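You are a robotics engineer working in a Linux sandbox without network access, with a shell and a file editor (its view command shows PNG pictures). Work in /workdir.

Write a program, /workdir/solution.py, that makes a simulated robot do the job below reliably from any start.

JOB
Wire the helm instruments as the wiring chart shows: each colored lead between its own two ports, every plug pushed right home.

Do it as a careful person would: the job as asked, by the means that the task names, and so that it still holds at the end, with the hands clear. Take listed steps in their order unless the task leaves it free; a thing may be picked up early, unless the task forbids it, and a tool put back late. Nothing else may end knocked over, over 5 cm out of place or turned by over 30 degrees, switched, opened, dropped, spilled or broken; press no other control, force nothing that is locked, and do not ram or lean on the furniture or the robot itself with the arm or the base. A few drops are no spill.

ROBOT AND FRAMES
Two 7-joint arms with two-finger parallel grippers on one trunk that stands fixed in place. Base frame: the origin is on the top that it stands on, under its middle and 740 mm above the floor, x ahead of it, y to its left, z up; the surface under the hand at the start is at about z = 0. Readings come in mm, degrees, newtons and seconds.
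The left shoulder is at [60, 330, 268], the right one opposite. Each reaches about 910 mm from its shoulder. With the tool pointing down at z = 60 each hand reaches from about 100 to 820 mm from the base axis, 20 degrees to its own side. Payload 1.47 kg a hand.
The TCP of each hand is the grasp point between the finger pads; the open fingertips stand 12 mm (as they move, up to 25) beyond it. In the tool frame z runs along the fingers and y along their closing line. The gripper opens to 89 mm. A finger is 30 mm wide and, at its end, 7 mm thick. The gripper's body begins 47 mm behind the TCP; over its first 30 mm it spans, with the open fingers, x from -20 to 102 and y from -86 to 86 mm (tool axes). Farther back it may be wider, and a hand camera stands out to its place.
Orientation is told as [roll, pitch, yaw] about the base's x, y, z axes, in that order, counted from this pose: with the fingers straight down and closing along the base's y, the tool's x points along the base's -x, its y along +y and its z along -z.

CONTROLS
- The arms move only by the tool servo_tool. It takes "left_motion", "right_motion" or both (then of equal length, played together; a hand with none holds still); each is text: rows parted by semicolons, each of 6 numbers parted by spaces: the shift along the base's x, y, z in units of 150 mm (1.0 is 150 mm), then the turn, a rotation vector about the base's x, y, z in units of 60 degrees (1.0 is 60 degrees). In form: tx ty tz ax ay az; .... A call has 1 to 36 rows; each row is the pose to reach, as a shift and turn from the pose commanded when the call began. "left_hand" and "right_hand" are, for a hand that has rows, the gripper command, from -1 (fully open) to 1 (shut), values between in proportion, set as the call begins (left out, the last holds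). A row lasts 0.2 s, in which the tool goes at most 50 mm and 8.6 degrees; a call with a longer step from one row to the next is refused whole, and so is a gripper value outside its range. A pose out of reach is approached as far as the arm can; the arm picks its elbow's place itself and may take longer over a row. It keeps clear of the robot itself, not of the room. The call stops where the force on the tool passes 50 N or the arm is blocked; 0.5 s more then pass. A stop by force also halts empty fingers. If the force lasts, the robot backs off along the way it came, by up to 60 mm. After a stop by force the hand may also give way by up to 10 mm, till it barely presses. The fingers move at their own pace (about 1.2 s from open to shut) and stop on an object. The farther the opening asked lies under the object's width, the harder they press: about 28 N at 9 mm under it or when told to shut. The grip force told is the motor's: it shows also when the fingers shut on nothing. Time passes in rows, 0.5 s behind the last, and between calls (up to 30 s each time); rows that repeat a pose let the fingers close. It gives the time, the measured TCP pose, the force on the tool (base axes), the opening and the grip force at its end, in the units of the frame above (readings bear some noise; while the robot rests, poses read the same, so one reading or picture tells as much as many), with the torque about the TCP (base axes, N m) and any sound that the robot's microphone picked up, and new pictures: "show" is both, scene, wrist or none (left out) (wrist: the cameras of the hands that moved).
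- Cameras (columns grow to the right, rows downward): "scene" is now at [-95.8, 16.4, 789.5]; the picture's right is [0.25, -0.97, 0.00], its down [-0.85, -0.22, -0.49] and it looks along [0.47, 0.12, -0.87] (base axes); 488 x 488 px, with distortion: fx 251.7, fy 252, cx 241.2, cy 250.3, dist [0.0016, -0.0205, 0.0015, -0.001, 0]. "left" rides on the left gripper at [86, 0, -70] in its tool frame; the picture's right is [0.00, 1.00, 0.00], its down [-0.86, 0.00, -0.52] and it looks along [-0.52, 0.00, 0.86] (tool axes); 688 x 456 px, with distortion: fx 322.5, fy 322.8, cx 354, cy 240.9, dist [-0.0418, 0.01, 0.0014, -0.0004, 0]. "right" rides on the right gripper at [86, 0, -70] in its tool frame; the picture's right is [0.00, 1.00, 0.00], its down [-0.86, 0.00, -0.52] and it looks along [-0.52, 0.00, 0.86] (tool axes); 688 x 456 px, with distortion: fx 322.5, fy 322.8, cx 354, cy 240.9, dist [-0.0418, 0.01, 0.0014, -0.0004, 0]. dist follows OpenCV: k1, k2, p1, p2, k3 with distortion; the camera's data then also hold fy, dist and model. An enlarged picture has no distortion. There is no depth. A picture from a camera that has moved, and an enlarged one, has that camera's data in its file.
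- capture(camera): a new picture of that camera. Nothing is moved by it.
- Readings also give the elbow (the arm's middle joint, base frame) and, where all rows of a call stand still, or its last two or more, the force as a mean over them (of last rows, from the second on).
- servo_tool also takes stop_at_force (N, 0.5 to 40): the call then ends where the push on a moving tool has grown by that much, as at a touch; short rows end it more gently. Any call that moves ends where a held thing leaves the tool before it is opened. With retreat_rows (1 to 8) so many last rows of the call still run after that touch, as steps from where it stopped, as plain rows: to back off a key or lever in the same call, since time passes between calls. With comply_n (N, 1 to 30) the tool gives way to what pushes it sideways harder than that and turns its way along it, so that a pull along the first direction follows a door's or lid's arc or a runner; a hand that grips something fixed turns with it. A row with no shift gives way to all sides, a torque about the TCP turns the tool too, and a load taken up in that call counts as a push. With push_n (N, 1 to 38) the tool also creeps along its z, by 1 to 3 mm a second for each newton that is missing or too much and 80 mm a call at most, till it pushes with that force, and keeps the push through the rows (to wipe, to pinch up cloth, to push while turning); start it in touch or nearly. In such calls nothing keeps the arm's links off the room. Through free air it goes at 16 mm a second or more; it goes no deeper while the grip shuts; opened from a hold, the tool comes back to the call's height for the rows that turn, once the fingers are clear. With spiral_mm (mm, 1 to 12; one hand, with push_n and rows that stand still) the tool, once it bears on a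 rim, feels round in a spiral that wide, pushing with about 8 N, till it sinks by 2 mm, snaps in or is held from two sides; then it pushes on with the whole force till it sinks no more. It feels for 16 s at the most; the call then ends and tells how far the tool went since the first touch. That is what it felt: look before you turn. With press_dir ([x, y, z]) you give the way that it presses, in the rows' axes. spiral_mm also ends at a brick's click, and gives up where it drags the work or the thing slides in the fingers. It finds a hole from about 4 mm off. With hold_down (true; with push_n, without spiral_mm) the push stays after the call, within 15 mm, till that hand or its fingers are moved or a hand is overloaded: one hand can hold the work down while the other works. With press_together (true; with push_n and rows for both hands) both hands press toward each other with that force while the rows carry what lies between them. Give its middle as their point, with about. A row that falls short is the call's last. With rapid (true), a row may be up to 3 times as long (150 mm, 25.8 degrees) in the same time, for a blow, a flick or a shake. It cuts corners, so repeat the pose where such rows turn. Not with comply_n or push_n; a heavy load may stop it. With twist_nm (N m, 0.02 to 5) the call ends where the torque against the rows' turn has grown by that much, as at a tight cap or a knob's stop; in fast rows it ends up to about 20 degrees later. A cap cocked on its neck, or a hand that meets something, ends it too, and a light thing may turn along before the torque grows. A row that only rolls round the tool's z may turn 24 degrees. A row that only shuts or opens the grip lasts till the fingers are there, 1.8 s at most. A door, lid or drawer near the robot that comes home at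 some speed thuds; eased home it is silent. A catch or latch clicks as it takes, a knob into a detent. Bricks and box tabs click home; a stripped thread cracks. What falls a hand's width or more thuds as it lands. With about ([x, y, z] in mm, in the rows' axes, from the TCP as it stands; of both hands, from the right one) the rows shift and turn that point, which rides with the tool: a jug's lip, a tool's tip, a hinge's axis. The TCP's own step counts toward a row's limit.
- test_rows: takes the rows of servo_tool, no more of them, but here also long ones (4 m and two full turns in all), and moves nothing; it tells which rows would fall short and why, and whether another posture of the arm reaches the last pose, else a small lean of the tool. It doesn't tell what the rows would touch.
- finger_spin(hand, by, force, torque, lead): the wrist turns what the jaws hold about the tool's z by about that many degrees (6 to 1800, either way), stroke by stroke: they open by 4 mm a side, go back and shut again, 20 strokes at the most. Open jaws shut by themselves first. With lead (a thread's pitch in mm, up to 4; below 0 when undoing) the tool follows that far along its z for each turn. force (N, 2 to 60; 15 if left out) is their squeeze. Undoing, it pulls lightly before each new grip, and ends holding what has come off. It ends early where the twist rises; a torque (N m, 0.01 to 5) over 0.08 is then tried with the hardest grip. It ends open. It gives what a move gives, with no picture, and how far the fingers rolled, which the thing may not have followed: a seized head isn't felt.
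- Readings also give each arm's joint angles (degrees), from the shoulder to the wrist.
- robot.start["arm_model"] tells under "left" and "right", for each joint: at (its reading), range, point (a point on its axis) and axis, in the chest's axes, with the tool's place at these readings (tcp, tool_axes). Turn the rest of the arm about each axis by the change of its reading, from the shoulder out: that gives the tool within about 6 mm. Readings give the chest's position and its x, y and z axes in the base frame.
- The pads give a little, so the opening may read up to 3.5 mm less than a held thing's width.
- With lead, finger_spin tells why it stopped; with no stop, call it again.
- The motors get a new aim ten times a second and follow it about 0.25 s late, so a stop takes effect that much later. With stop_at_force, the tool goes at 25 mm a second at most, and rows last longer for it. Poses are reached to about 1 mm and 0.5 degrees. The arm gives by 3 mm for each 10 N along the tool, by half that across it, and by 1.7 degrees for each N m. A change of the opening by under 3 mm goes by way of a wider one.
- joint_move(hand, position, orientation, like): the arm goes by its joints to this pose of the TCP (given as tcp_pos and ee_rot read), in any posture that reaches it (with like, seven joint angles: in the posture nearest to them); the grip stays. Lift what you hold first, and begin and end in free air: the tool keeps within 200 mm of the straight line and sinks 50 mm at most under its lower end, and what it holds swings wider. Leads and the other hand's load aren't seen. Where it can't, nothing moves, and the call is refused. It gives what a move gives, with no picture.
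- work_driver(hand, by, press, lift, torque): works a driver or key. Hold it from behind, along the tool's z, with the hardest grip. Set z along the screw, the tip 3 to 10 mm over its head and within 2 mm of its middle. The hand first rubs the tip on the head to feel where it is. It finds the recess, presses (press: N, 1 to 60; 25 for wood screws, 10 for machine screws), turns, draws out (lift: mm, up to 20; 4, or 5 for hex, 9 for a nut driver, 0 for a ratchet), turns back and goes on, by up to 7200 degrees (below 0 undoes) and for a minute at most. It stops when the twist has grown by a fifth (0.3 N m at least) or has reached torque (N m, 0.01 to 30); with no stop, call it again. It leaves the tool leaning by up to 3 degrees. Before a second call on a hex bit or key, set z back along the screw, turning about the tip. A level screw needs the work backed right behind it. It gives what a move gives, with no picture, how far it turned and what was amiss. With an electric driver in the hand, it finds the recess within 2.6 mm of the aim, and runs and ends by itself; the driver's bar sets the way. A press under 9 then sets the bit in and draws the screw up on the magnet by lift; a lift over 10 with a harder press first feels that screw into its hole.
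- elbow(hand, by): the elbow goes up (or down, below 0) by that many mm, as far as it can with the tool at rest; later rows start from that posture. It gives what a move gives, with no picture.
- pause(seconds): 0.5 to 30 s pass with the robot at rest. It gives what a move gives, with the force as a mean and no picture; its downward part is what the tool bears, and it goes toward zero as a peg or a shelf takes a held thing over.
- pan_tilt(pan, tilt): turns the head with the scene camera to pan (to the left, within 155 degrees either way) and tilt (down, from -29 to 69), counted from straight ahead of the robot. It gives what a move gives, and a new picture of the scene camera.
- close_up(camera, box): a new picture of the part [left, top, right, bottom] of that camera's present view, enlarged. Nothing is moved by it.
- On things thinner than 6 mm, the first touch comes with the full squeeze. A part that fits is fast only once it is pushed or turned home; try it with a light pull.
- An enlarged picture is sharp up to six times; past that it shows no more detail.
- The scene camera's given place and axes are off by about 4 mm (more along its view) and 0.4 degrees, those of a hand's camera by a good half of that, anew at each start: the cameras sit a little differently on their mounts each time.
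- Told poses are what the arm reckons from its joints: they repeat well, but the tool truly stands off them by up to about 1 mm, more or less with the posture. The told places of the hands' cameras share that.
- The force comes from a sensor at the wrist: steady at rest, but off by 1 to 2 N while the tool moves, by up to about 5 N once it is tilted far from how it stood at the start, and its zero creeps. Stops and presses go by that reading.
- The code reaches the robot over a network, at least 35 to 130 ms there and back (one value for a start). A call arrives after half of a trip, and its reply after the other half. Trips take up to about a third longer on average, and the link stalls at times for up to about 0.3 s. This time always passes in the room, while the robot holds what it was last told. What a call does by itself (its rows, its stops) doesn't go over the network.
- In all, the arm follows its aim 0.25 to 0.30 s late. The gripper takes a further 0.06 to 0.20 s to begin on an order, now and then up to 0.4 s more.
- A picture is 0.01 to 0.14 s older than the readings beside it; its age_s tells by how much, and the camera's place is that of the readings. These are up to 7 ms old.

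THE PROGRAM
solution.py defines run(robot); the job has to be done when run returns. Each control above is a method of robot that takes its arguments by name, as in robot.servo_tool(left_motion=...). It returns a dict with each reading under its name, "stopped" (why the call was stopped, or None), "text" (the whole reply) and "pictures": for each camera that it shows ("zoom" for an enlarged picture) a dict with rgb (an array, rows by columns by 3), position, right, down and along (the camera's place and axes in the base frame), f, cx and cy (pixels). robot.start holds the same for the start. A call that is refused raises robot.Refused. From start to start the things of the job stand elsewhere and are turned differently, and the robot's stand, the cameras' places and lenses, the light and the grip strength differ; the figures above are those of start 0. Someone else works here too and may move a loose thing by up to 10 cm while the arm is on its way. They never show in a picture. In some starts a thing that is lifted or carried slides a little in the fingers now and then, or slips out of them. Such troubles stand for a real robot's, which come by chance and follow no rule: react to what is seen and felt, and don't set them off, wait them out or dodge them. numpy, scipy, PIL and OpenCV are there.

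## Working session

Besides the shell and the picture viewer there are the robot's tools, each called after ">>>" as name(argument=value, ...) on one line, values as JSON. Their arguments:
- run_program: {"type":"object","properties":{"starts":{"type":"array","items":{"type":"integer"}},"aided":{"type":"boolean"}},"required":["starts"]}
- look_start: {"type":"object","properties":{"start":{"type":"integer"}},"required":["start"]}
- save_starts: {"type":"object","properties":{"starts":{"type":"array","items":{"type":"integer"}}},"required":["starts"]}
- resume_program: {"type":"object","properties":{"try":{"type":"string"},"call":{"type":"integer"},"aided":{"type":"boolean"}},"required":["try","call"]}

Start 0 reads:
t: 0.0
left_tcp_pos: [340.5, 313.3, 374.2]
left_ee_rot: [0.0, 0.0, 0.0]
left_contact_force: [0.0, 0.0, 0.0]
left_ft_torque: [0.0, 0.0, 0.0]
left_finger_gap: 88.8
left_grasp_force: 0.1
left_joint angles: [55.0, -46.7, -29.8, 124.1, -21.4, 98.0, -149.6]
left_elbow: [-23.0, 494.0, 502.1]
right_tcp_pos: [462.2, -23.8, 379.6]
right_ee_rot: [0.0, 0.0, 0.0]
right_contact_force: [0.0, 0.0, 0.0]
right_ft_torque: [0.0, 0.0, 0.0]
right_finger_gap: 88.8
right_grasp_force: 0.0
right_joint angles: [24.6, 6.9, 14.0, 84.0, -1.7, 89.3, -141.5]
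right_elbow: [133.1, -282.9, 552.8]
chest position: [-0.2, -0.0, 267.7]
chest axes: [[1.0, 0.0, 0.0], [0.0, 1.0, 0.0], [0.0, 0.0, 1.0]]
head pan, tilt: [14.4, 60.8]
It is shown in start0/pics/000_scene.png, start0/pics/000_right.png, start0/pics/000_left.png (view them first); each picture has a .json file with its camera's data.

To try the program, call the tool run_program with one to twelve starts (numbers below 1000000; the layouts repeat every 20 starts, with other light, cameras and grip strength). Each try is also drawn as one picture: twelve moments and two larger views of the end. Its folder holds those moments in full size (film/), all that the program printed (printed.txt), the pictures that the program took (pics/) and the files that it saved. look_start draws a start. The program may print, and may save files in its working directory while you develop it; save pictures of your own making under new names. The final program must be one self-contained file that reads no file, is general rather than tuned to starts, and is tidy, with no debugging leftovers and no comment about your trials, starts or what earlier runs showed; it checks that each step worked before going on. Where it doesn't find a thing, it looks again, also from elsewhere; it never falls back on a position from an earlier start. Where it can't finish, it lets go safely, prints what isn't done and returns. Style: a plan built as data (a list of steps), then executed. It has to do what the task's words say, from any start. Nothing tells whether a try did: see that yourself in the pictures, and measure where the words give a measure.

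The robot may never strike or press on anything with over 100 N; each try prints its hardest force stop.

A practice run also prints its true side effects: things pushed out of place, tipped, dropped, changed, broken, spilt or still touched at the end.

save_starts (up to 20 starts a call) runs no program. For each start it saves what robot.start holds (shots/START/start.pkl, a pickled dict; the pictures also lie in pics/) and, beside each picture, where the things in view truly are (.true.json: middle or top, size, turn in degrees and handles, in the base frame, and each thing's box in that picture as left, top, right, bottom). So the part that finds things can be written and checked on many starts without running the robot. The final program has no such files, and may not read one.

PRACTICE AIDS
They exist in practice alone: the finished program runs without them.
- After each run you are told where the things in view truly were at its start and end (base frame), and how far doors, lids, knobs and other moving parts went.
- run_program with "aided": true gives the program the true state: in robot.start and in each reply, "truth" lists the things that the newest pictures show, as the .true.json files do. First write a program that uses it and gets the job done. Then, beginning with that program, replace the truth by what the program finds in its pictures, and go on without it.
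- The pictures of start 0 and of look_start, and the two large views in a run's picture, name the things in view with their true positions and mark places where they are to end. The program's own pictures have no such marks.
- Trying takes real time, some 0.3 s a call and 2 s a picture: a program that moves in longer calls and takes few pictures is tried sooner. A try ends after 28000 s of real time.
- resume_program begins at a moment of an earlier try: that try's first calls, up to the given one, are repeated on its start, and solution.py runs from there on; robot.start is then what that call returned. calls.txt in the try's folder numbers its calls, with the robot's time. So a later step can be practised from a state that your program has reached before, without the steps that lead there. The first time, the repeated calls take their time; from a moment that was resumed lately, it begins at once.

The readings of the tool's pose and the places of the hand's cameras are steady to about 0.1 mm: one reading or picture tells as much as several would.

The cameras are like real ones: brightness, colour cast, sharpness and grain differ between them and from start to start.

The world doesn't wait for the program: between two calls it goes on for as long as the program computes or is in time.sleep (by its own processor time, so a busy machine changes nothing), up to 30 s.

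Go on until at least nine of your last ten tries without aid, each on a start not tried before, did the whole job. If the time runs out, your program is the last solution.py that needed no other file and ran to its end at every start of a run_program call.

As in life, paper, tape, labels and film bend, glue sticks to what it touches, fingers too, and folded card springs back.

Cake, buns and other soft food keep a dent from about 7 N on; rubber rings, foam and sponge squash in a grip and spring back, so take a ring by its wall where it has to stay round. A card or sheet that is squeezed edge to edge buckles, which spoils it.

```bash
cd /workdir; ls -laR . | head -50; for f in start0/pics/*.json; do echo $f; cat $f; echo; done; nproc; free -g; python3 -c "import cv2, scipy, numpy; print(cv2.__version__, scipy.__version__, numpy.__version__)"
```

```text
.:
total 16
drwxr-xr-x  4 agent agent 4096 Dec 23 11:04 .
drwxr-xr-x 22 root  root  4096 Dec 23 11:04 ..
drwxr-xr-x  2 agent agent 4096 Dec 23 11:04 pics
drwxr-xr-x  3 agent agent 4096 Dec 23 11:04 start0

./pics:
total 8
drwxr-xr-x 2 agent agent 4096 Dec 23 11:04 .
drwxr-xr-x 4 agent agent 4096 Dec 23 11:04 ..

./start0:
total 12
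drwxr-xr-x 3 agent agent 4096 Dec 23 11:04 .
drwxr-xr-x 4 agent agent 4096 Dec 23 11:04 ..
drwxr-xr-x 2 agent agent 4096 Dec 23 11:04 pics

./start0/pics:
total 1164
drwxr-xr-x 2 agent agent   4096 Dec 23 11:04 .
drwxr-xr-x 3 agent agent   4096 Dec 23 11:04 ..
-rw-r--r-- 1 agent agent    268 Jan  1  1970 000_left.json
-rw-r--r-- 1 agent agent 413666 Jan  1  1970 000_left.png
-rw-r--r-- 1 agent agent    267 Jan  1  1970 000_right.json
-rw-r--r-- 1 agent agent 457232 Jan  1  1970 000_right.png
-rw-r--r-- 1 agent agent    269 Jan  1  1970 000_scene.json
-rw-r--r-- 1 agent agent 295360 Jan  1  1970 000_scene.png
start0/pics/000_left.json
{"position": [254.9, 313.0, 444.5], "right": [-0.0008, 1.0, 0.0003], "down": [0.8567, 0.0005, 0.5159], "along": [0.5159, 0.0007, -0.8567], "f": 322.5, "cx": 354.0, "cy": 240.9, "fy": 322.8, "dist": [-0.0418, 0.01, 0.0014, -0.0004, 0], "model": "radial", "age_s": 0.12}
start0/pics/000_right.json
{"position": [377.0, -24.3, 450.8], "right": [-0.0008, 1.0, -0.0004], "down": [0.8564, 0.0008, 0.5163], "along": [0.5163, 0.0, -0.8564], "f": 322.5, "cx": 354.0, "cy": 240.9, "fy": 322.8, "dist": [-0.0418, 0.01, 0.0014, -0.0004, 0], "model": "radial", "age_s": 0.118}
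start0/pics/000_scene.json
{"position": [-95.8, 16.4, 789.5], "right": [0.248, -0.9688, 0.0], "down": [-0.846, -0.2166, -0.4871], "along": [0.4719, 0.1208, -0.8733], "f": 251.7, "cx": 241.2, "cy": 250.3, "fy": 252.0, "dist": [0.0016, -0.0205, 0.0015, -0.001, 0], "model": "radial", "age_s": 0.11}
2
               total        used        free      shared  buff/cache   available
Mem:               3           0           3           0           0           3
Swap:              0           0           0
4.12.0 1.16.1 2.3.5
```

View /workdir/start0/pics/000_scene.png

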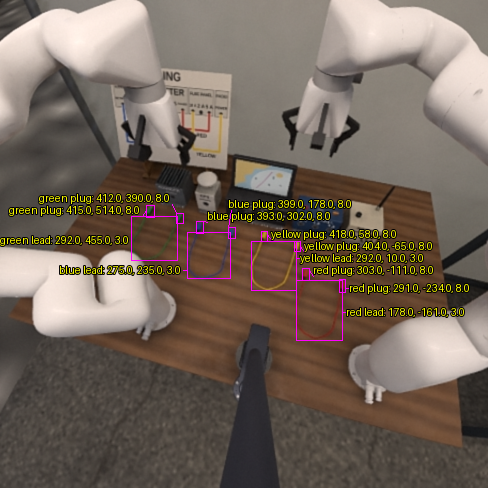

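View /workdir/start0/pics/000_right.png

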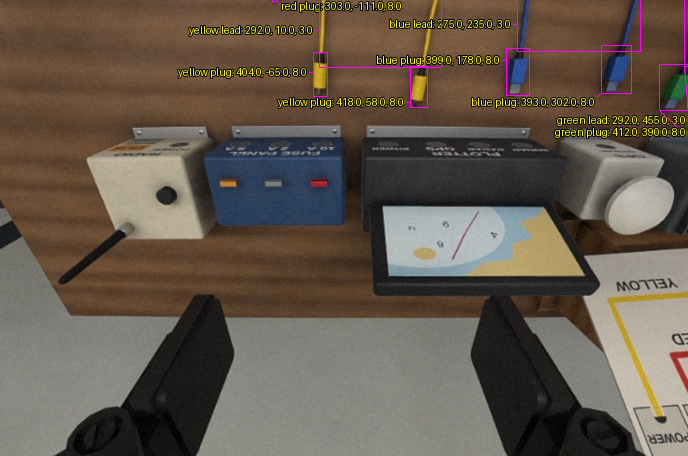

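View /workdir/start0/pics/000_left.png

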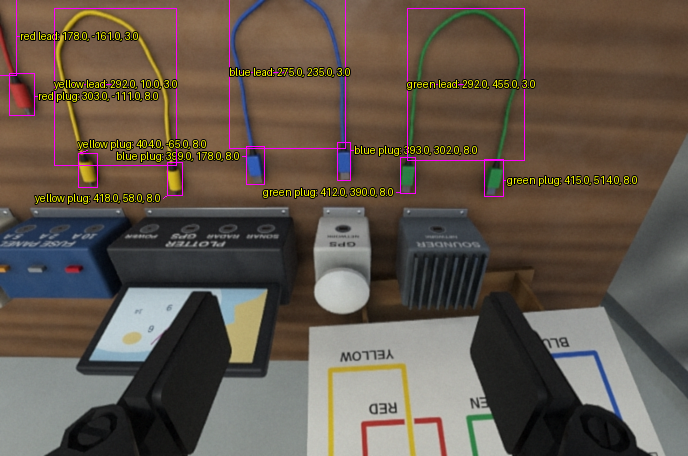

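>>> save_starts(starts=[0,1,2,3,4,5,6,7,8,9])

```text
shots/0: start.pkl, pics/000_scene.true.json, pics/000_right.true.json, pics/000_left.true.json
shots/1: start.pkl, pics/000_scene.true.json, pics/000_right.true.json, pics/000_left.true.json
shots/2: start.pkl, pics/000_scene.true.json, pics/000_right.true.json, pics/000_left.true.json
shots/3: start.pkl, pics/000_scene.true.json, pics/000_right.true.json, pics/000_left.true.json
shots/4: start.pkl, pics/000_scene.true.json, pics/000_right.true.json, pics/000_left.true.json
shots/5: start.pkl, pics/000_scene.true.json, pics/000_right.true.json, pics/000_left.true.json
shots/6: start.pkl, pics/000_scene.true.json, pics/000_right.true.json, pics/000_left.true.json
shots/7: start.pkl, pics/000_scene.true.json, pics/000_right.true.json, pics/000_left.true.json
shots/8: start.pkl, pics/000_scene.true.json, pics/000_right.true.json, pics/000_left.true.json
shots/9: start.pkl, pics/000_scene.true.json, pics/000_right.true.json, pics/000_left.true.json
```

```bash
cd /workdir; ls shots/0 shots/0/pics; cat shots/0/pics/000_scene.true.json; echo; python3 -c "
import pickle
s=pickle.load(open('shots/0/start.pkl','rb'))
for k,v in s.items():
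    if k=='pictures':
        for c,p in v.items(): print(c,{a:(b.shape if a=='rgb' else b) for a,b in p.items()})
    else: print(k,repr(v))
"; pip list 2>/dev/null; fc-list | head -30; which tesseract
```

```text
shots/0:
pics
start.pkl

shots/0/pics:
000_left.json
000_left.png
000_left.true.json
000_right.json
000_right.png
000_right.true.json
000_scene.json
000_scene.png
000_scene.true.json
{"time_s": 0.0, "things": [{"name": "blue lead", "centre": [275.0, 235.0, 3.0], "corners": [[217.0, 276.0, 2.0], [233.0, 178.0, 2.0], [375.0, 177.0, 8.0], [369.0, 301.0, 8.0]], "top_z": 8.0, "box": [187, 232, 230, 278]}, {"name": "blue plug", "centre": [393.0, 302.0, 8.0], "size": [17.0, 16.0, 52.0], "yaw": -88.0, "tilt": 90, "foot_top_z": [0.0, 16.0], "box": [196, 221, 203, 233]}, {"name": "blue plug", "centre": [399.0, 178.0, 8.0], "size": [17.0, 16.0, 52.0], "yaw": -88.0, "tilt": 90, "foot_top_z": [0.0, 16.0], "box": [228, 227, 235, 238]}, {"name": "green lead", "centre": [292.0, 455.0, 3.0], "corners": [[235.0, 413.0, 2.0], [388.0, 391.0, 8.0], [391.0, 515.0, 8.0], [242.0, 502.0, 2.0]], "top_z": 8.0, "box": [131, 216, 177, 260]}, {"name": "green plug", "centre": [415.0, 514.0, 8.0], "size": [17.0, 16.0, 52.0], "yaw": -91.0, "tilt": 90, "foot_top_z": [0.0, 16.0], "box": [146, 205, 154, 217]}, {"name": "green plug", "centre": [412.0, 390.0, 8.0], "size": [17.0, 16.0, 52.0], "yaw": -91.0, "tilt": 90, "foot_top_z": [0.0, 16.0], "box": [176, 213, 183, 223]}, {"name": "red lead", "centre": [178.0, -161.0, 3.0], "corners": [[120.0, -198.0, 2.0], [269.0, -232.0, 8.0], [281.0, -109.0, 8.0], [127.0, -113.0, 2.0]], "top_z": 8.0, "box": [296, 280, 342, 340]}, {"name": "red plug", "centre": [303.0, -111.0, 8.0], "size": [16.0, 16.0, 48.0], "yaw": -95.0, "tilt": 90, "foot_top_z": [0.0, 16.0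], "box": [302, 268, 309, 280]}, {"name": "red plug", "centre": [291.0, -234.0, 8.0], "size": [16.0, 16.0, 48.0], "yaw": -95.0, "tilt": 90, "foot_top_z": [0.0, 16.0], "box": [339, 279, 345, 292]}, {"name": "yellow lead", "centre": [292.0, 10.0, 3.0], "corners": [[234.0, -25.0, 2.0], [382.0, -63.0, 8.0], [396.0, 60.0, 8.0], [237.0, 56.0, 2.0]], "top_z": 8.0, "box": [251, 241, 296, 290]}, {"name": "yellow plug", "centre": [418.0, 58.0, 8.0], "size": [16.0, 16.0, 48.0], "yaw": -96.0, "tilt": 90, "foot_top_z": [0.0, 16.0], "box": [261, 231, 267, 241]}, {"name": "yellow plug", "centre": [404.0, -65.0, 8.0], "size": [16.0, 16.0, 48.0], "yaw": -96.0, "tilt": 90, "foot_top_z": [0.0, 16.0], "box": [294, 241, 300, 251]}]}
stopped None
text 't: 0.0\nleft_tcp_pos: [340.5, 313.3, 374.2]\nleft_ee_rot: [0.0, 0.0, 0.0]\nleft_contact_force: [0.0, 0.0, 0.0]\nleft_ft_torque: [0.0, 0.0, 0.0]\nleft_finger_gap: 88.8\nleft_grasp_force: 0.1\nleft_joint angles: [55.0, -46.7, -29.8, 124.1, -21.4, 98.0, -149.6]\nleft_elbow: [-23.0, 494.0, 502.1]\nright_tcp_pos: [462.2, -23.8, 379.6]\nright_ee_rot: [0.0, 0.0, 0.0]\nright_contact_force: [0.0, 0.0, 0.0]\nright_ft_torque: [0.0, 0.0, 0.0]\nright_finger_gap: 88.8\nright_grasp_force: 0.0\nright_joint angles: [24.6, 6.9, 14.0, 84.0, -1.7, 89.3, -141.5]\nright_elbow: [133.1, -282.9, 552.8]\nchest position: [-0.2, -0.0, 267.7]\nchest axes: [[1.0, 0.0, 0.0], [0.0, 1.0, 0.0], [0.0, 0.0, 1.0]]\nhead pan, tilt: [14.4, 60.8]'
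t 0.0
left_tcp_pos [340.5, 313.3, 374.2]
left_ee_rot [0.0, 0.0, 0.0]
left_contact_force [0.0, 0.0, 0.0]
left_ft_torque [0.0, 0.0, 0.0]
left_finger_gap 88.8
left_grasp_force 0.1
left_joint angles [55.0, -46.7, -29.8, 124.1, -21.4, 98.0, -149.6]
left_elbow [-23.0, 494.0, 502.1]
right_tcp_pos [462.2, -23.8, 379.6]
right_ee_rot [0.0, 0.0, 0.0]
right_contact_force [0.0, 0.0, 0.0]
right_ft_torque [0.0, 0.0, 0.0]
right_finger_gap 88.8
right_grasp_force 0.0
right_joint angles [24.6, 6.9, 14.0, 84.0, -1.7, 89.3, -141.5]
right_elbow [133.1, -282.9, 552.8]
chest position [-0.2, -0.0, 267.7]
chest axes [[1.0, 0.0, 0.0], [0.0, 1.0, 0.0], [0.0, 0.0, 1.0]]
head pan, tilt [14.4, 60.8]
scene {'position': array([-95.8,  16.4, 789.5]), 'right': array([ 0.248 , -0.9688,  0.    ]), 'down': array([-0.846 , -0.2166, -0.4871]), 'along': array([ 0.4719,  0.1208, -0.8733]), 'f': 251.7, 'cx': 241.2, 'cy': 250.3, 'fy': 252.0, 'dist': array([ 0.0016, -0.0205,  0.0015, -0.001 ,  0.    ]), 'model': 'radial', 'age_s': 0.11, 'rgb': (488, 488, 3)}
right {'position': array([377. , -24.3, 450.8]), 'right': array([-8.e-04,  1.e+00, -4.e-04]), 'down': array([8.564e-01, 8.000e-04, 5.163e-01]), 'along': array([ 0.5163,  0.    , -0.8564]), 'f': 322.5, 'cx': 354.0, 'cy': 240.9, 'fy': 322.8, 'dist': array([-0.0418,  0.01  ,  0.0014, -0.0004,  0.    ]), 'model': 'radial', 'age_s': 0.118, 'rgb': (456, 688, 3)}
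left {'position': array([254.9, 313. , 444.5]), 'right': array([-8.e-04,  1.e+00,  3.e-04]), 'down': array([8.567e-01, 5.000e-04, 5.159e-01]), 'along': array([ 5.159e-01,  7.000e-04, -8.567e-01]), 'f': 322.5, 'cx': 354.0, 'cy': 240.9, 'fy': 322.8, 'dist': array([-0.0418,  0.01  ,  0.0014, -0.0004,  0.    ]), 'model': 'radial', 'age_s': 0.12, 'rgb': (456, 688, 3)}
arm_model {'left': {'at': [54.98, -46.7, -29.8, 124.08, -21.43, 98.01, -149.58], 'range': [[-175.0, 175.0], [-116.0, 118.0], [-175.0, 175.0], [-3.0, 181.0], [-175.0, 175.0], [-95.0, 178.0], [-175.0, 175.0]], 'point': [[60.0, 330.0, 0.0], [60.0, 330.0, 0.0], [-62.4, 504.6, 201.0], [-23.1, 494.0, 234.1], [275.1, 351.7, 353.1], [275.1, 351.7, 353.1], [340.6, 313.3, 256.0]], 'axis': [[0.0, 0.0, -1.0], [0.8189, 0.5739, 0.0], [0.4177, -0.596, -0.6858], [0.5151, 0.7771, -0.3617], [-0.854, 0.5014, -0.1387], [0.5063, 0.8623, 0.0002], [0.0005, -0.0005, 1.0]], 'slides': [False, False, False, False, False, False, False], 'tcp': [340.5, 313.4, 106.3], 'tool_axes': [[-1.0, 0.0, 0.0005], [0.0, 1.0, 0.0005], [-0.0005, 0.0005, -1.0]]}, 'right': {'at': [24.61, 6.88, 13.95, 83.99, -1.67, 89.34, -141.51], 'range': [[-175.0, 175.0], [-116.0, 118.0], [-175.0, 175.0], [-3.0, 181.0], [-175.0, 175.0], [-95.0, 178.0], [-175.0, 175.0]], 'point': [[60.0, -330.0, 0.0], [60.0, -330.0, 0.0], [91.9, -315.4, 290.9], [132.6, -282.8, 284.8], [402.8, -70.9, 358.3], [402.8, -70.9, 358.3], [462.3, -23.6, 261.3]], 'axis': [[0.0, 0.0, 1.0], [-0.4164, 0.9092, 0.0], [0.1089, 0.0499, 0.9928], [-0.6217, 0.7827, 0.0289], [0.7828, 0.6222, -0.0116], [-0.6223, 0.7828, -0.0002], [0.0, -0.0002, -1.0]], 'slides': [False, False, False, False, False, False, False], 'tcp': [462.3, -23.7, 111.5], 'tool_axes': [[-1.0, 0.0002, 0.0], [0.0002, 1.0, -0.0002], [0.0, -0.0002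, -1.0]]}}bash: fc-list: command not found
which: no tesseract in (/usr/local/sbin:/usr/local/bin:/usr/sbin:/usr/bin:/sbin:/bin)
```

```bash
cd /workdir; mkdir -p tmp; python3 -c "
import pickle,cv2,numpy as np
for part in range(2):
    ims=[]
    for i in range(part*5,part*5+5):
        s=pickle.load(open(f'shots/{i}/start.pkl','rb'))
        ims.append(cv2.resize(s['pictures']['scene']['rgb'],None,fx=1.3,fy=1.3,interpolation=cv2.INTER_CUBIC))
        print(i,s['left_tcp_pos'],s['right_tcp_pos'],s['left_ee_rot'],s['right_ee_rot'],s['chest position'] if 'chest position' in s else None, s['pictures']['scene']['position'])
    ims.append(ims[0]*0)
    cv2.imwrite(f'tmp/sc{part}.png',np.vstack([np.hstack(ims[:3]),np.hstack(ims[3:])])[:,:,::-1])
"
```

```text
0 [340.5, 313.3, 374.2] [462.2, -23.8, 379.6] [0.0, 0.0, 0.0] [0.0, 0.0, 0.0] [-0.2, -0.0, 267.7] [-95.8  16.4 789.5]
1 [416.8, 203.0, 404.8] [371.0, -124.9, 342.9] [0.0, 0.0, 0.1] [0.0, 0.0, 0.0] [0.2, 0.1, 267.9] [-91.9  10.8 792.2]
2 [384.7, 73.4, 446.4] [332.4, -208.5, 403.5] [0.0, 0.0, 0.1] [0.1, 0.2, 0.0] [0.1, -0.1, 267.9] [-90.2  -5.4 793.3]
3 [366.1, 139.3, 364.4] [373.3, -117.5, 363.2] [0.0, 0.0, 0.0] [0.0, 0.0, 0.0] [-0.0, -0.1, 267.8] [-91.1   4.9 792.4]
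4 [391.0, 398.1, 340.0] [317.7, -38.9, 371.2] [0.0, 0.0, -0.1] [0.0, -0.1, 0.1] [-0.0, -0.0, 268.1] [-93.9  15.5 791.2]
5 [371.1, 127.0, 355.5] [366.6, -135.8, 396.7] [0.0, 0.0, 0.2] [0.1, 0.1, 0.1] [0.0, -0.1, 268.0] [-92.3  -4.1 791.1]
6 [389.4, 249.8, 340.2] [480.4, -98.2, 346.4] [0.0, 0.0, 0.0] [0.0, -0.1, 0.0] [-0.1, -0.0, 268.0] [-92.5   1.  790.8]
7 [365.5, 139.5, 412.6] [352.3, -171.1, 427.0] [0.0, 0.1, 0.0] [0.0, 0.0, 0.1] [-0.0, -0.0, 268.1] [-99.2  -3.1 784.6]
8 [360.6, 152.7, 443.6] [372.6, -121.3, 412.2] [0.1, 0.0, 0.0] [0.0, 0.1, 0.0] [-0.1, -0.0, 268.0] [-91.7   2.1 791.5]
9 [370.9, 277.0, 357.9] [391.5, -2.4, 409.4] [0.0, 0.0, 0.1] [0.0, 0.0, 0.0] [0.2, 0.1, 268.0] [-93.6  14.3 791.1]
```

View /workdir/tmp/sc0.png

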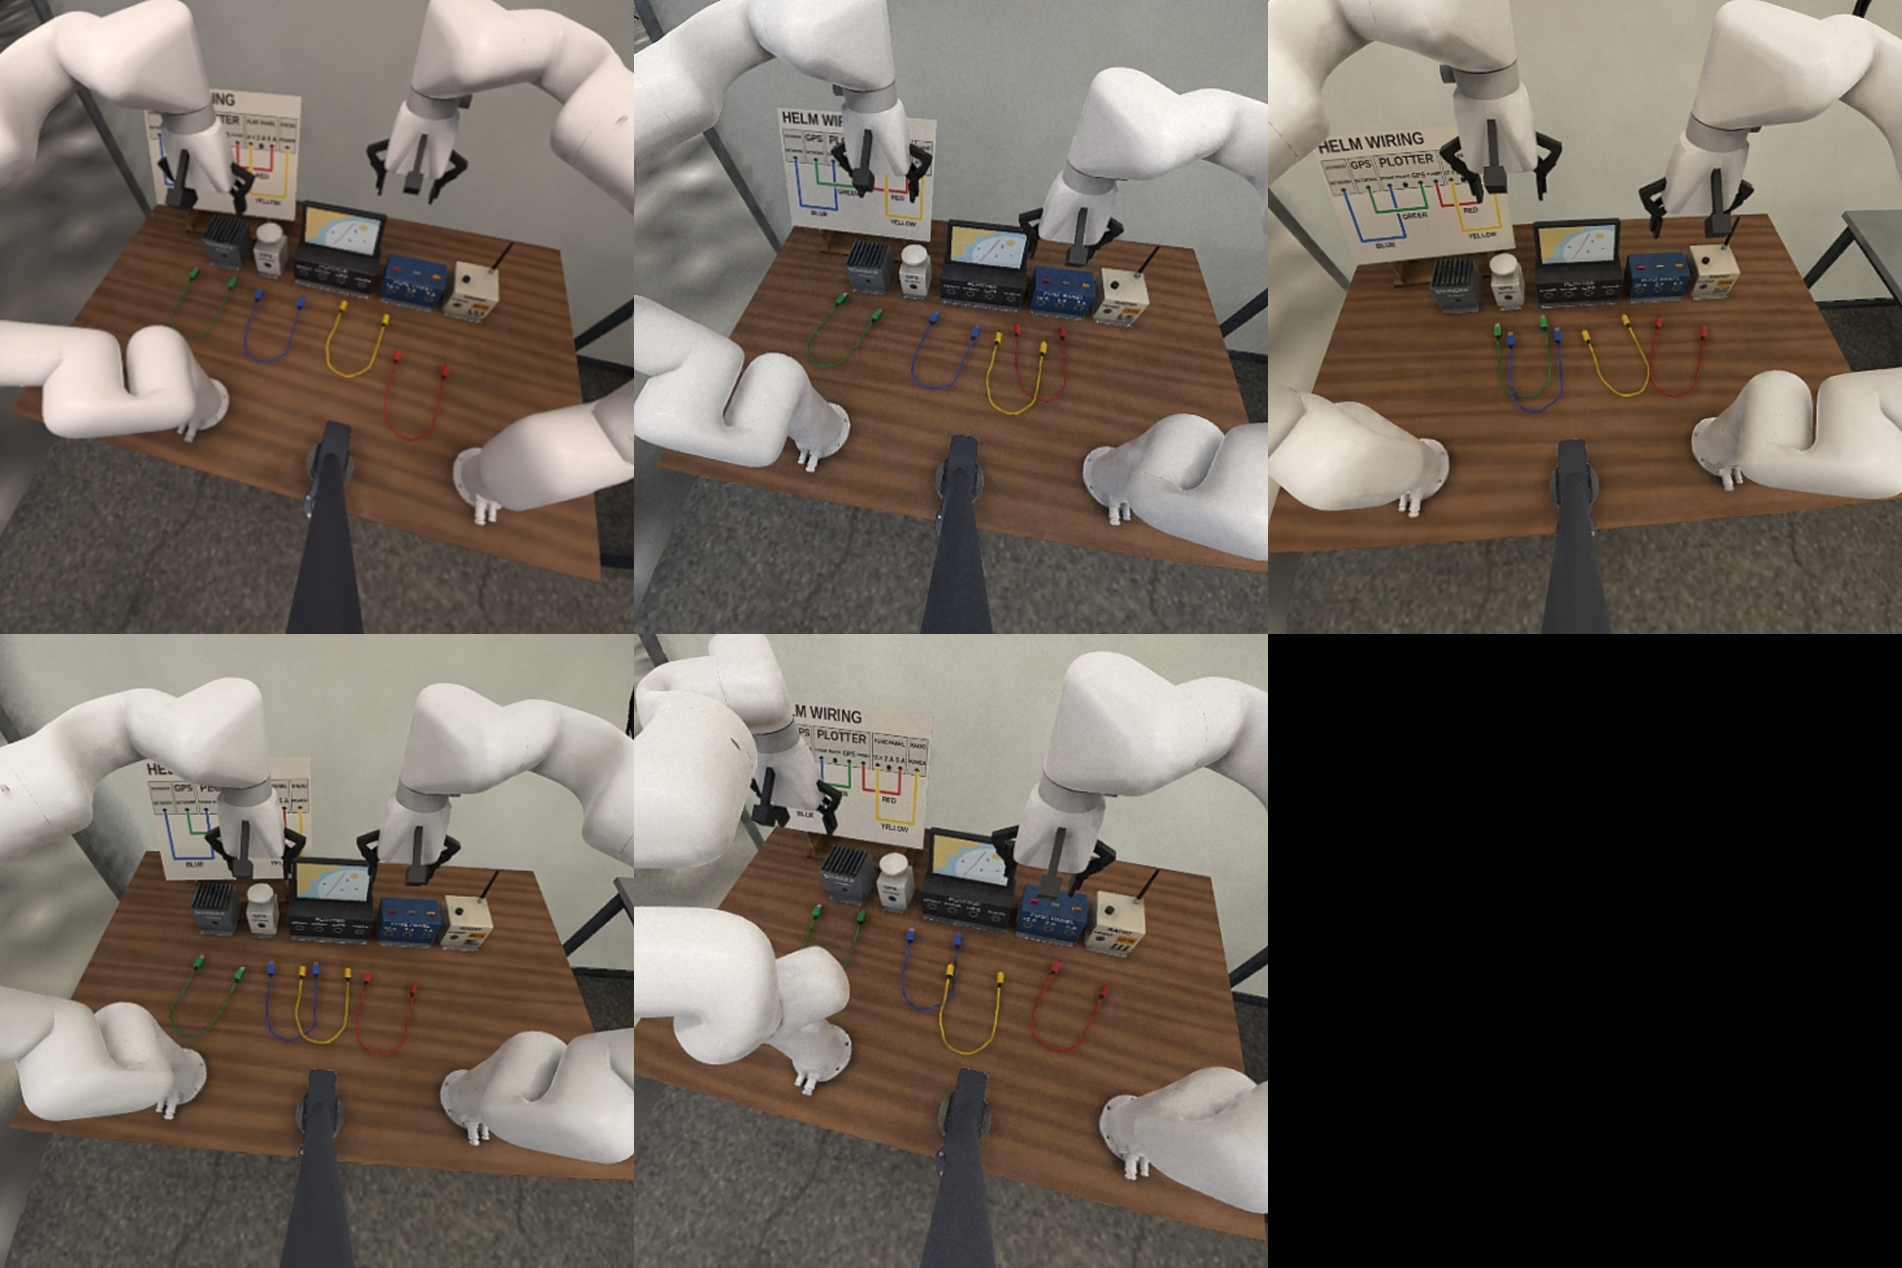

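View /workdir/tmp/sc1.png

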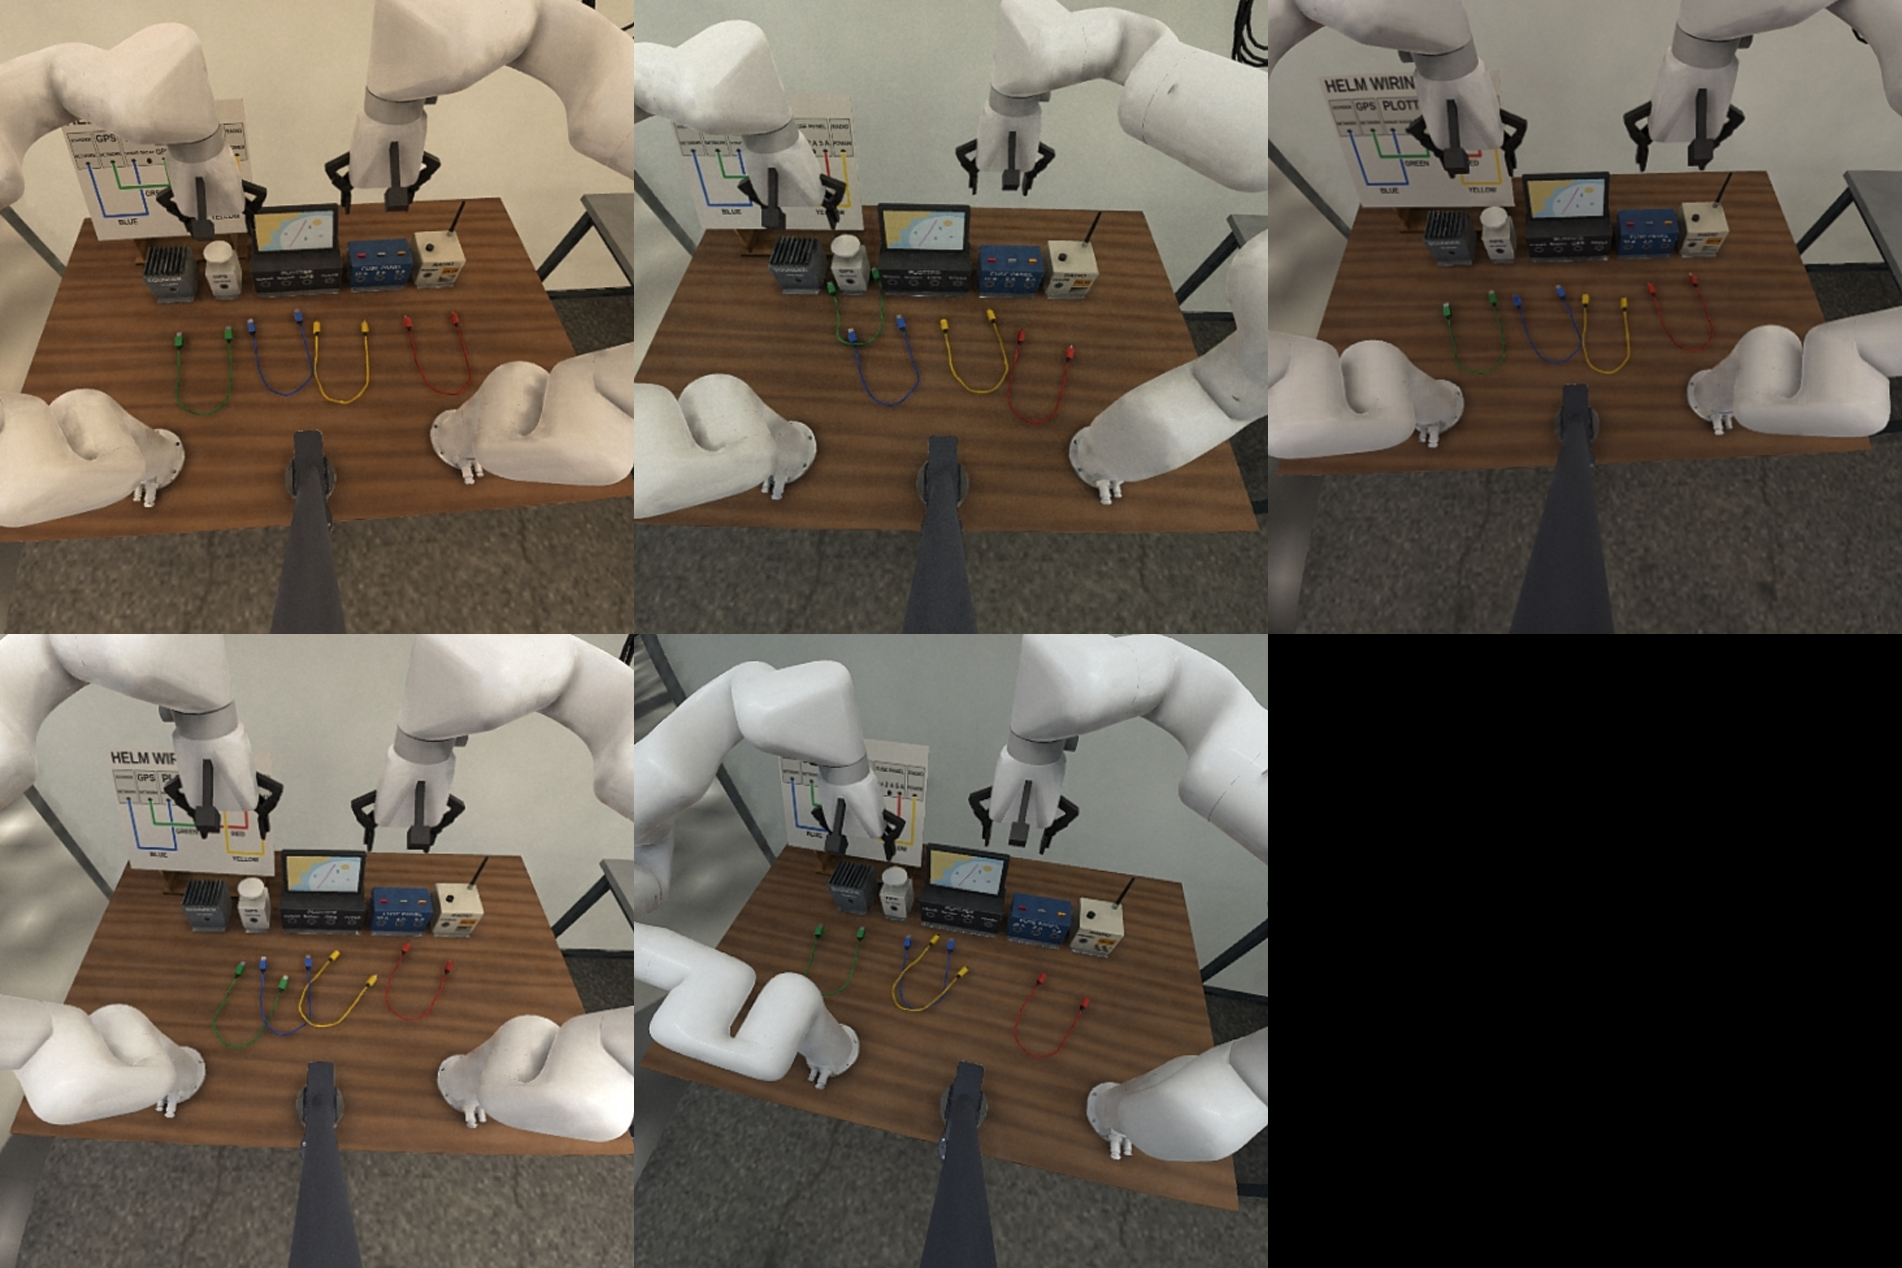

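>>> save_starts(starts=[10,11,12,13,14,15,16,17,18,19])

```text
shots/10: start.pkl, pics/000_scene.true.json, pics/000_right.true.json, pics/000_left.true.json
shots/11: start.pkl, pics/000_scene.true.json, pics/000_right.true.json, pics/000_left.true.json
shots/12: start.pkl, pics/000_scene.true.json, pics/000_right.true.json, pics/000_left.true.json
shots/13: start.pkl, pics/000_scene.true.json, pics/000_right.true.json, pics/000_left.true.json
shots/14: start.pkl, pics/000_scene.true.json, pics/000_right.true.json, pics/000_left.true.json
shots/15: start.pkl, pics/000_scene.true.json, pics/000_right.true.json, pics/000_left.true.json
shots/16: start.pkl, pics/000_scene.true.json, pics/000_right.true.json, pics/000_left.true.json
shots/17: start.pkl, pics/000_scene.true.json, pics/000_right.true.json, pics/000_left.true.json
shots/18: start.pkl, pics/000_scene.true.json, pics/000_right.true.json, pics/000_left.true.json
shots/19: start.pkl, pics/000_scene.true.json, pics/000_right.true.json, pics/000_left.true.json
```

>>> look_start(start=6)

```text
t: 0.0
left_tcp_pos: [389.4, 249.8, 340.2]
left_ee_rot: [0.0, 0.0, 0.0]
left_contact_force: [0.0, 0.0, 0.0]
left_ft_torque: [0.0, 0.0, 0.0]
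left_finger_gap: 88.8
left_grasp_force: 0.1
left_joint angles: [51.9, -31.8, -28.2, 123.7, -14.5, 85.1, -151.4]
left_elbow: [8.0, 436.2, 540.9]
right_tcp_pos: [480.4, -98.2, 346.4]
right_ee_rot: [0.0, -0.1, 0.0]
right_contact_force: [0.0, 0.0, 0.0]
right_ft_torque: [0.0, 0.0, 0.0]
right_finger_gap: 88.8
right_grasp_force: 0.1
right_joint angles: [25.4, 0.3, 3.5, 97.1, -0.1, 82.5, -151.0]
right_elbow: [108.1, -303.9, 560.9]
chest position: [-0.1, -0.0, 268.0]
chest axes: [[1.0, 0.0004, 0.0], [-0.0004, 1.0, 0.0], [0.0, 0.0, 1.0]]
head pan, tilt: [0.9, 59.7]
pictures: runs/003_start6/pics/000_scene.png, runs/003_start6/pics/000_right.png, runs/003_start6/pics/000_left.png
```

```bash
cd /workdir; python3 -c "
import pickle,cv2,numpy as np,json
ims=[]
for i in range(10,20):
    s=pickle.load(open(f'shots/{i}/start.pkl','rb'))
    ims.append(cv2.resize(s['pictures']['scene']['rgb'][50:370,30:450],None,fx=1.5,fy=1.5,interpolation=cv2.INTER_CUBIC))
ims+= [ims[0]*0]*2
cv2.imwrite('tmp/sc2.png',np.vstack([np.hstack(ims[k:k+3]) for k in (0,3,6,9)])[:,:,::-1])
for i in range(20):
    t=json.load(open(f'shots/{i}/pics/000_scene.true.json'))['things']
    print(i,' | '.join(x['name'][0]+' %d %d %d y%d'%(*x['centre'],x['yaw']+90)+('' if x.get('tilt')==90 else ' T%s'%x.get('tilt')) for x in t if 'plug' in x['name']), [x['name'] for x in t if 'plug' not in x['name'] and 'lead' not in x['name']])
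"
```

```text
0 b 393 302 8 y2 | b 399 178 8 y2 | g 415 514 8 y-1 | g 412 390 8 y-1 | r 303 -111 8 y-5 | r 291 -234 8 y-5 | y 418 58 8 y-6 | y 404 -65 8 y-6 []
1 b 404 127 8 y-14 | b 375 7 8 y-14 | g 424 408 8 y-18 | g 387 290 8 y-18 | r 403 -106 8 y4 | r 411 -229 8 y4 | y 368 -56 8 y-7 | y 353 -178 8 y-8 ['wiring chart']
2 b 363 145 8 y3 | b 368 21 8 y2 | g 393 181 8 y5 | g 410 58 8 y6 | r 390 -254 8 y-19 | r 350 -370 8 y-21 | y 362 -54 8 y16 | y 404 -168 8 y15 []
3 b 357 158 8 y3 | b 363 35 8 y3 | g 363 362 8 y-14 | g 332 242 8 y-14 | r 351 -106 8 y-12 | r 324 -227 8 y-12 | y 355 72 8 y-1 | y 358 -53 8 y1 ['wiring chart']
4 b 396 228 8 y8 | b 412 105 8 y8 | g 413 497 8 y5 | g 424 373 8 y5 | r 391 -150 8 y-18 | r 352 -268 8 y-18 | y 320 104 8 y4 T88 | y 327 -20 8 y4 ['wiring chart']
5 b 368 130 8 y11 | b 391 8 8 y11 | g 341 311 8 y5 | g 351 188 8 y5 | r 354 -273 8 y2 | r 358 -397 8 y2 | y 356 -37 8 y-4 | y 347 -161 8 y-4 []
6 b 332 229 8 y20 | b 375 113 8 y20 | g 477 306 8 y25 | g 529 194 8 y25 | r 342 -189 8 y-15 | r 298 -304 8 y-20 | y 371 3 8 y10 | y 404 -117 8 y16 ['wiring chart']
7 b 334 152 8 y18 | b 356 32 8 y21 | g 311 337 8 y16 | g 346 218 8 y16 | r 358 -219 8 y11 | r 383 -341 8 y11 | y 331 -35 8 y-3 | y 316 -139 8 y-1 []
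8 b 352 164 8 y4 | b 362 40 8 y5 | g 335 226 8 y-17 | g 296 104 8 y-15 | r 418 -234 8 y-28 | r 360 -344 8 y-28 | y 388 -31 8 y-37 | y 313 -131 8 y-37 []
9 b 391 237 8 y7 | b 408 114 8 y5 | g 375 501 8 y8 | g 392 378 8 y8 | r 356 -146 8 y-23 | r 308 -261 8 y-23 | y 417 165 8 y-21 | y 331 65 8 y-29 T89 ['wiring chart']
10 b 366 137 8 y-27 | b 310 26 8 y-27 | g 418 347 8 y-35 | g 347 246 8 y-35 | r 390 -126 8 y-1 | r 382 -250 8 y-4 | y 370 -76 8 y-6 | y 359 -200 8 y-7 []
11 b 349 123 8 y33 | b 407 14 8 y28 | g 389 349 8 y-1 | g 388 224 8 y-1 | r 339 -213 8 y-21 | r 295 -329 8 y-21 | y 362 62 8 y14 | y 374 -61 8 y8 []
12 b 372 194 8 y-2 | b 367 70 8 y-2 | g 329 348 8 y38 | g 405 251 8 y38 | r 309 -275 8 y38 | r 384 -374 8 y38 | y 342 10 8 y-4 | y 334 -114 8 y-4 []
13 b 398 212 8 y3 | b 404 88 8 y3 | g 382 388 8 y-3 | g 374 264 8 y-3 | r 419 -173 8 y-25 | r 367 -285 8 y-25 | y 361 16 8 y-20 | y 320 -101 8 y-20 []
14 b 406 201 8 y6 | b 418 77 8 y6 | g 333 242 8 y9 | g 353 120 8 y9 | r 351 -214 8 y-28 | r 292 -323 8 y-28 | y 419 22 8 y-6 | y 407 -102 8 y-6 []
15 b 291 104 8 y31 | b 378 12 8 y32 | g 358 449 8 y12 | g 384 328 8 y12 | r 342 -119 8 y27 | r 397 -230 8 y27 | y 328 69 8 y19 | y 367 -50 8 y19 []
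16 b 337 82 8 y18 | b 379 -35 8 y22 | g 376 383 8 y7 | g 391 260 8 y7 | r 348 -200 8 y35 | r 420 -301 8 y35 | y 355 12 8 y6 | y 331 -130 8 y-5 []
17 b 341 55 8 y11 | b 364 -67 8 y11 | g 318 258 8 y13 | g 347 137 8 y13 | r 412 -207 8 y-18 | r 371 -328 8 y-14 | y 391 -139 8 y6 | y 402 -263 8 y7 ['wiring chart']
18 b 346 186 8 y23 | b 395 72 8 y23 | g 384 411 8 y12 | g 411 289 8 y12 | r 338 -221 8 y-29 | r 278 -328 8 y-30 | y 349 -45 8 y3 | y 322 -173 8 y5 T89 []
19 b 382 117 8 y-45 | b 295 30 8 y-43 | g 316 362 8 y38 | g 388 254 8 y28 | r 316 -202 8 y-37 | r 242 -302 8 y-37 | y 371 15 8 y-1 | y 369 -109 8 y-1 []
```

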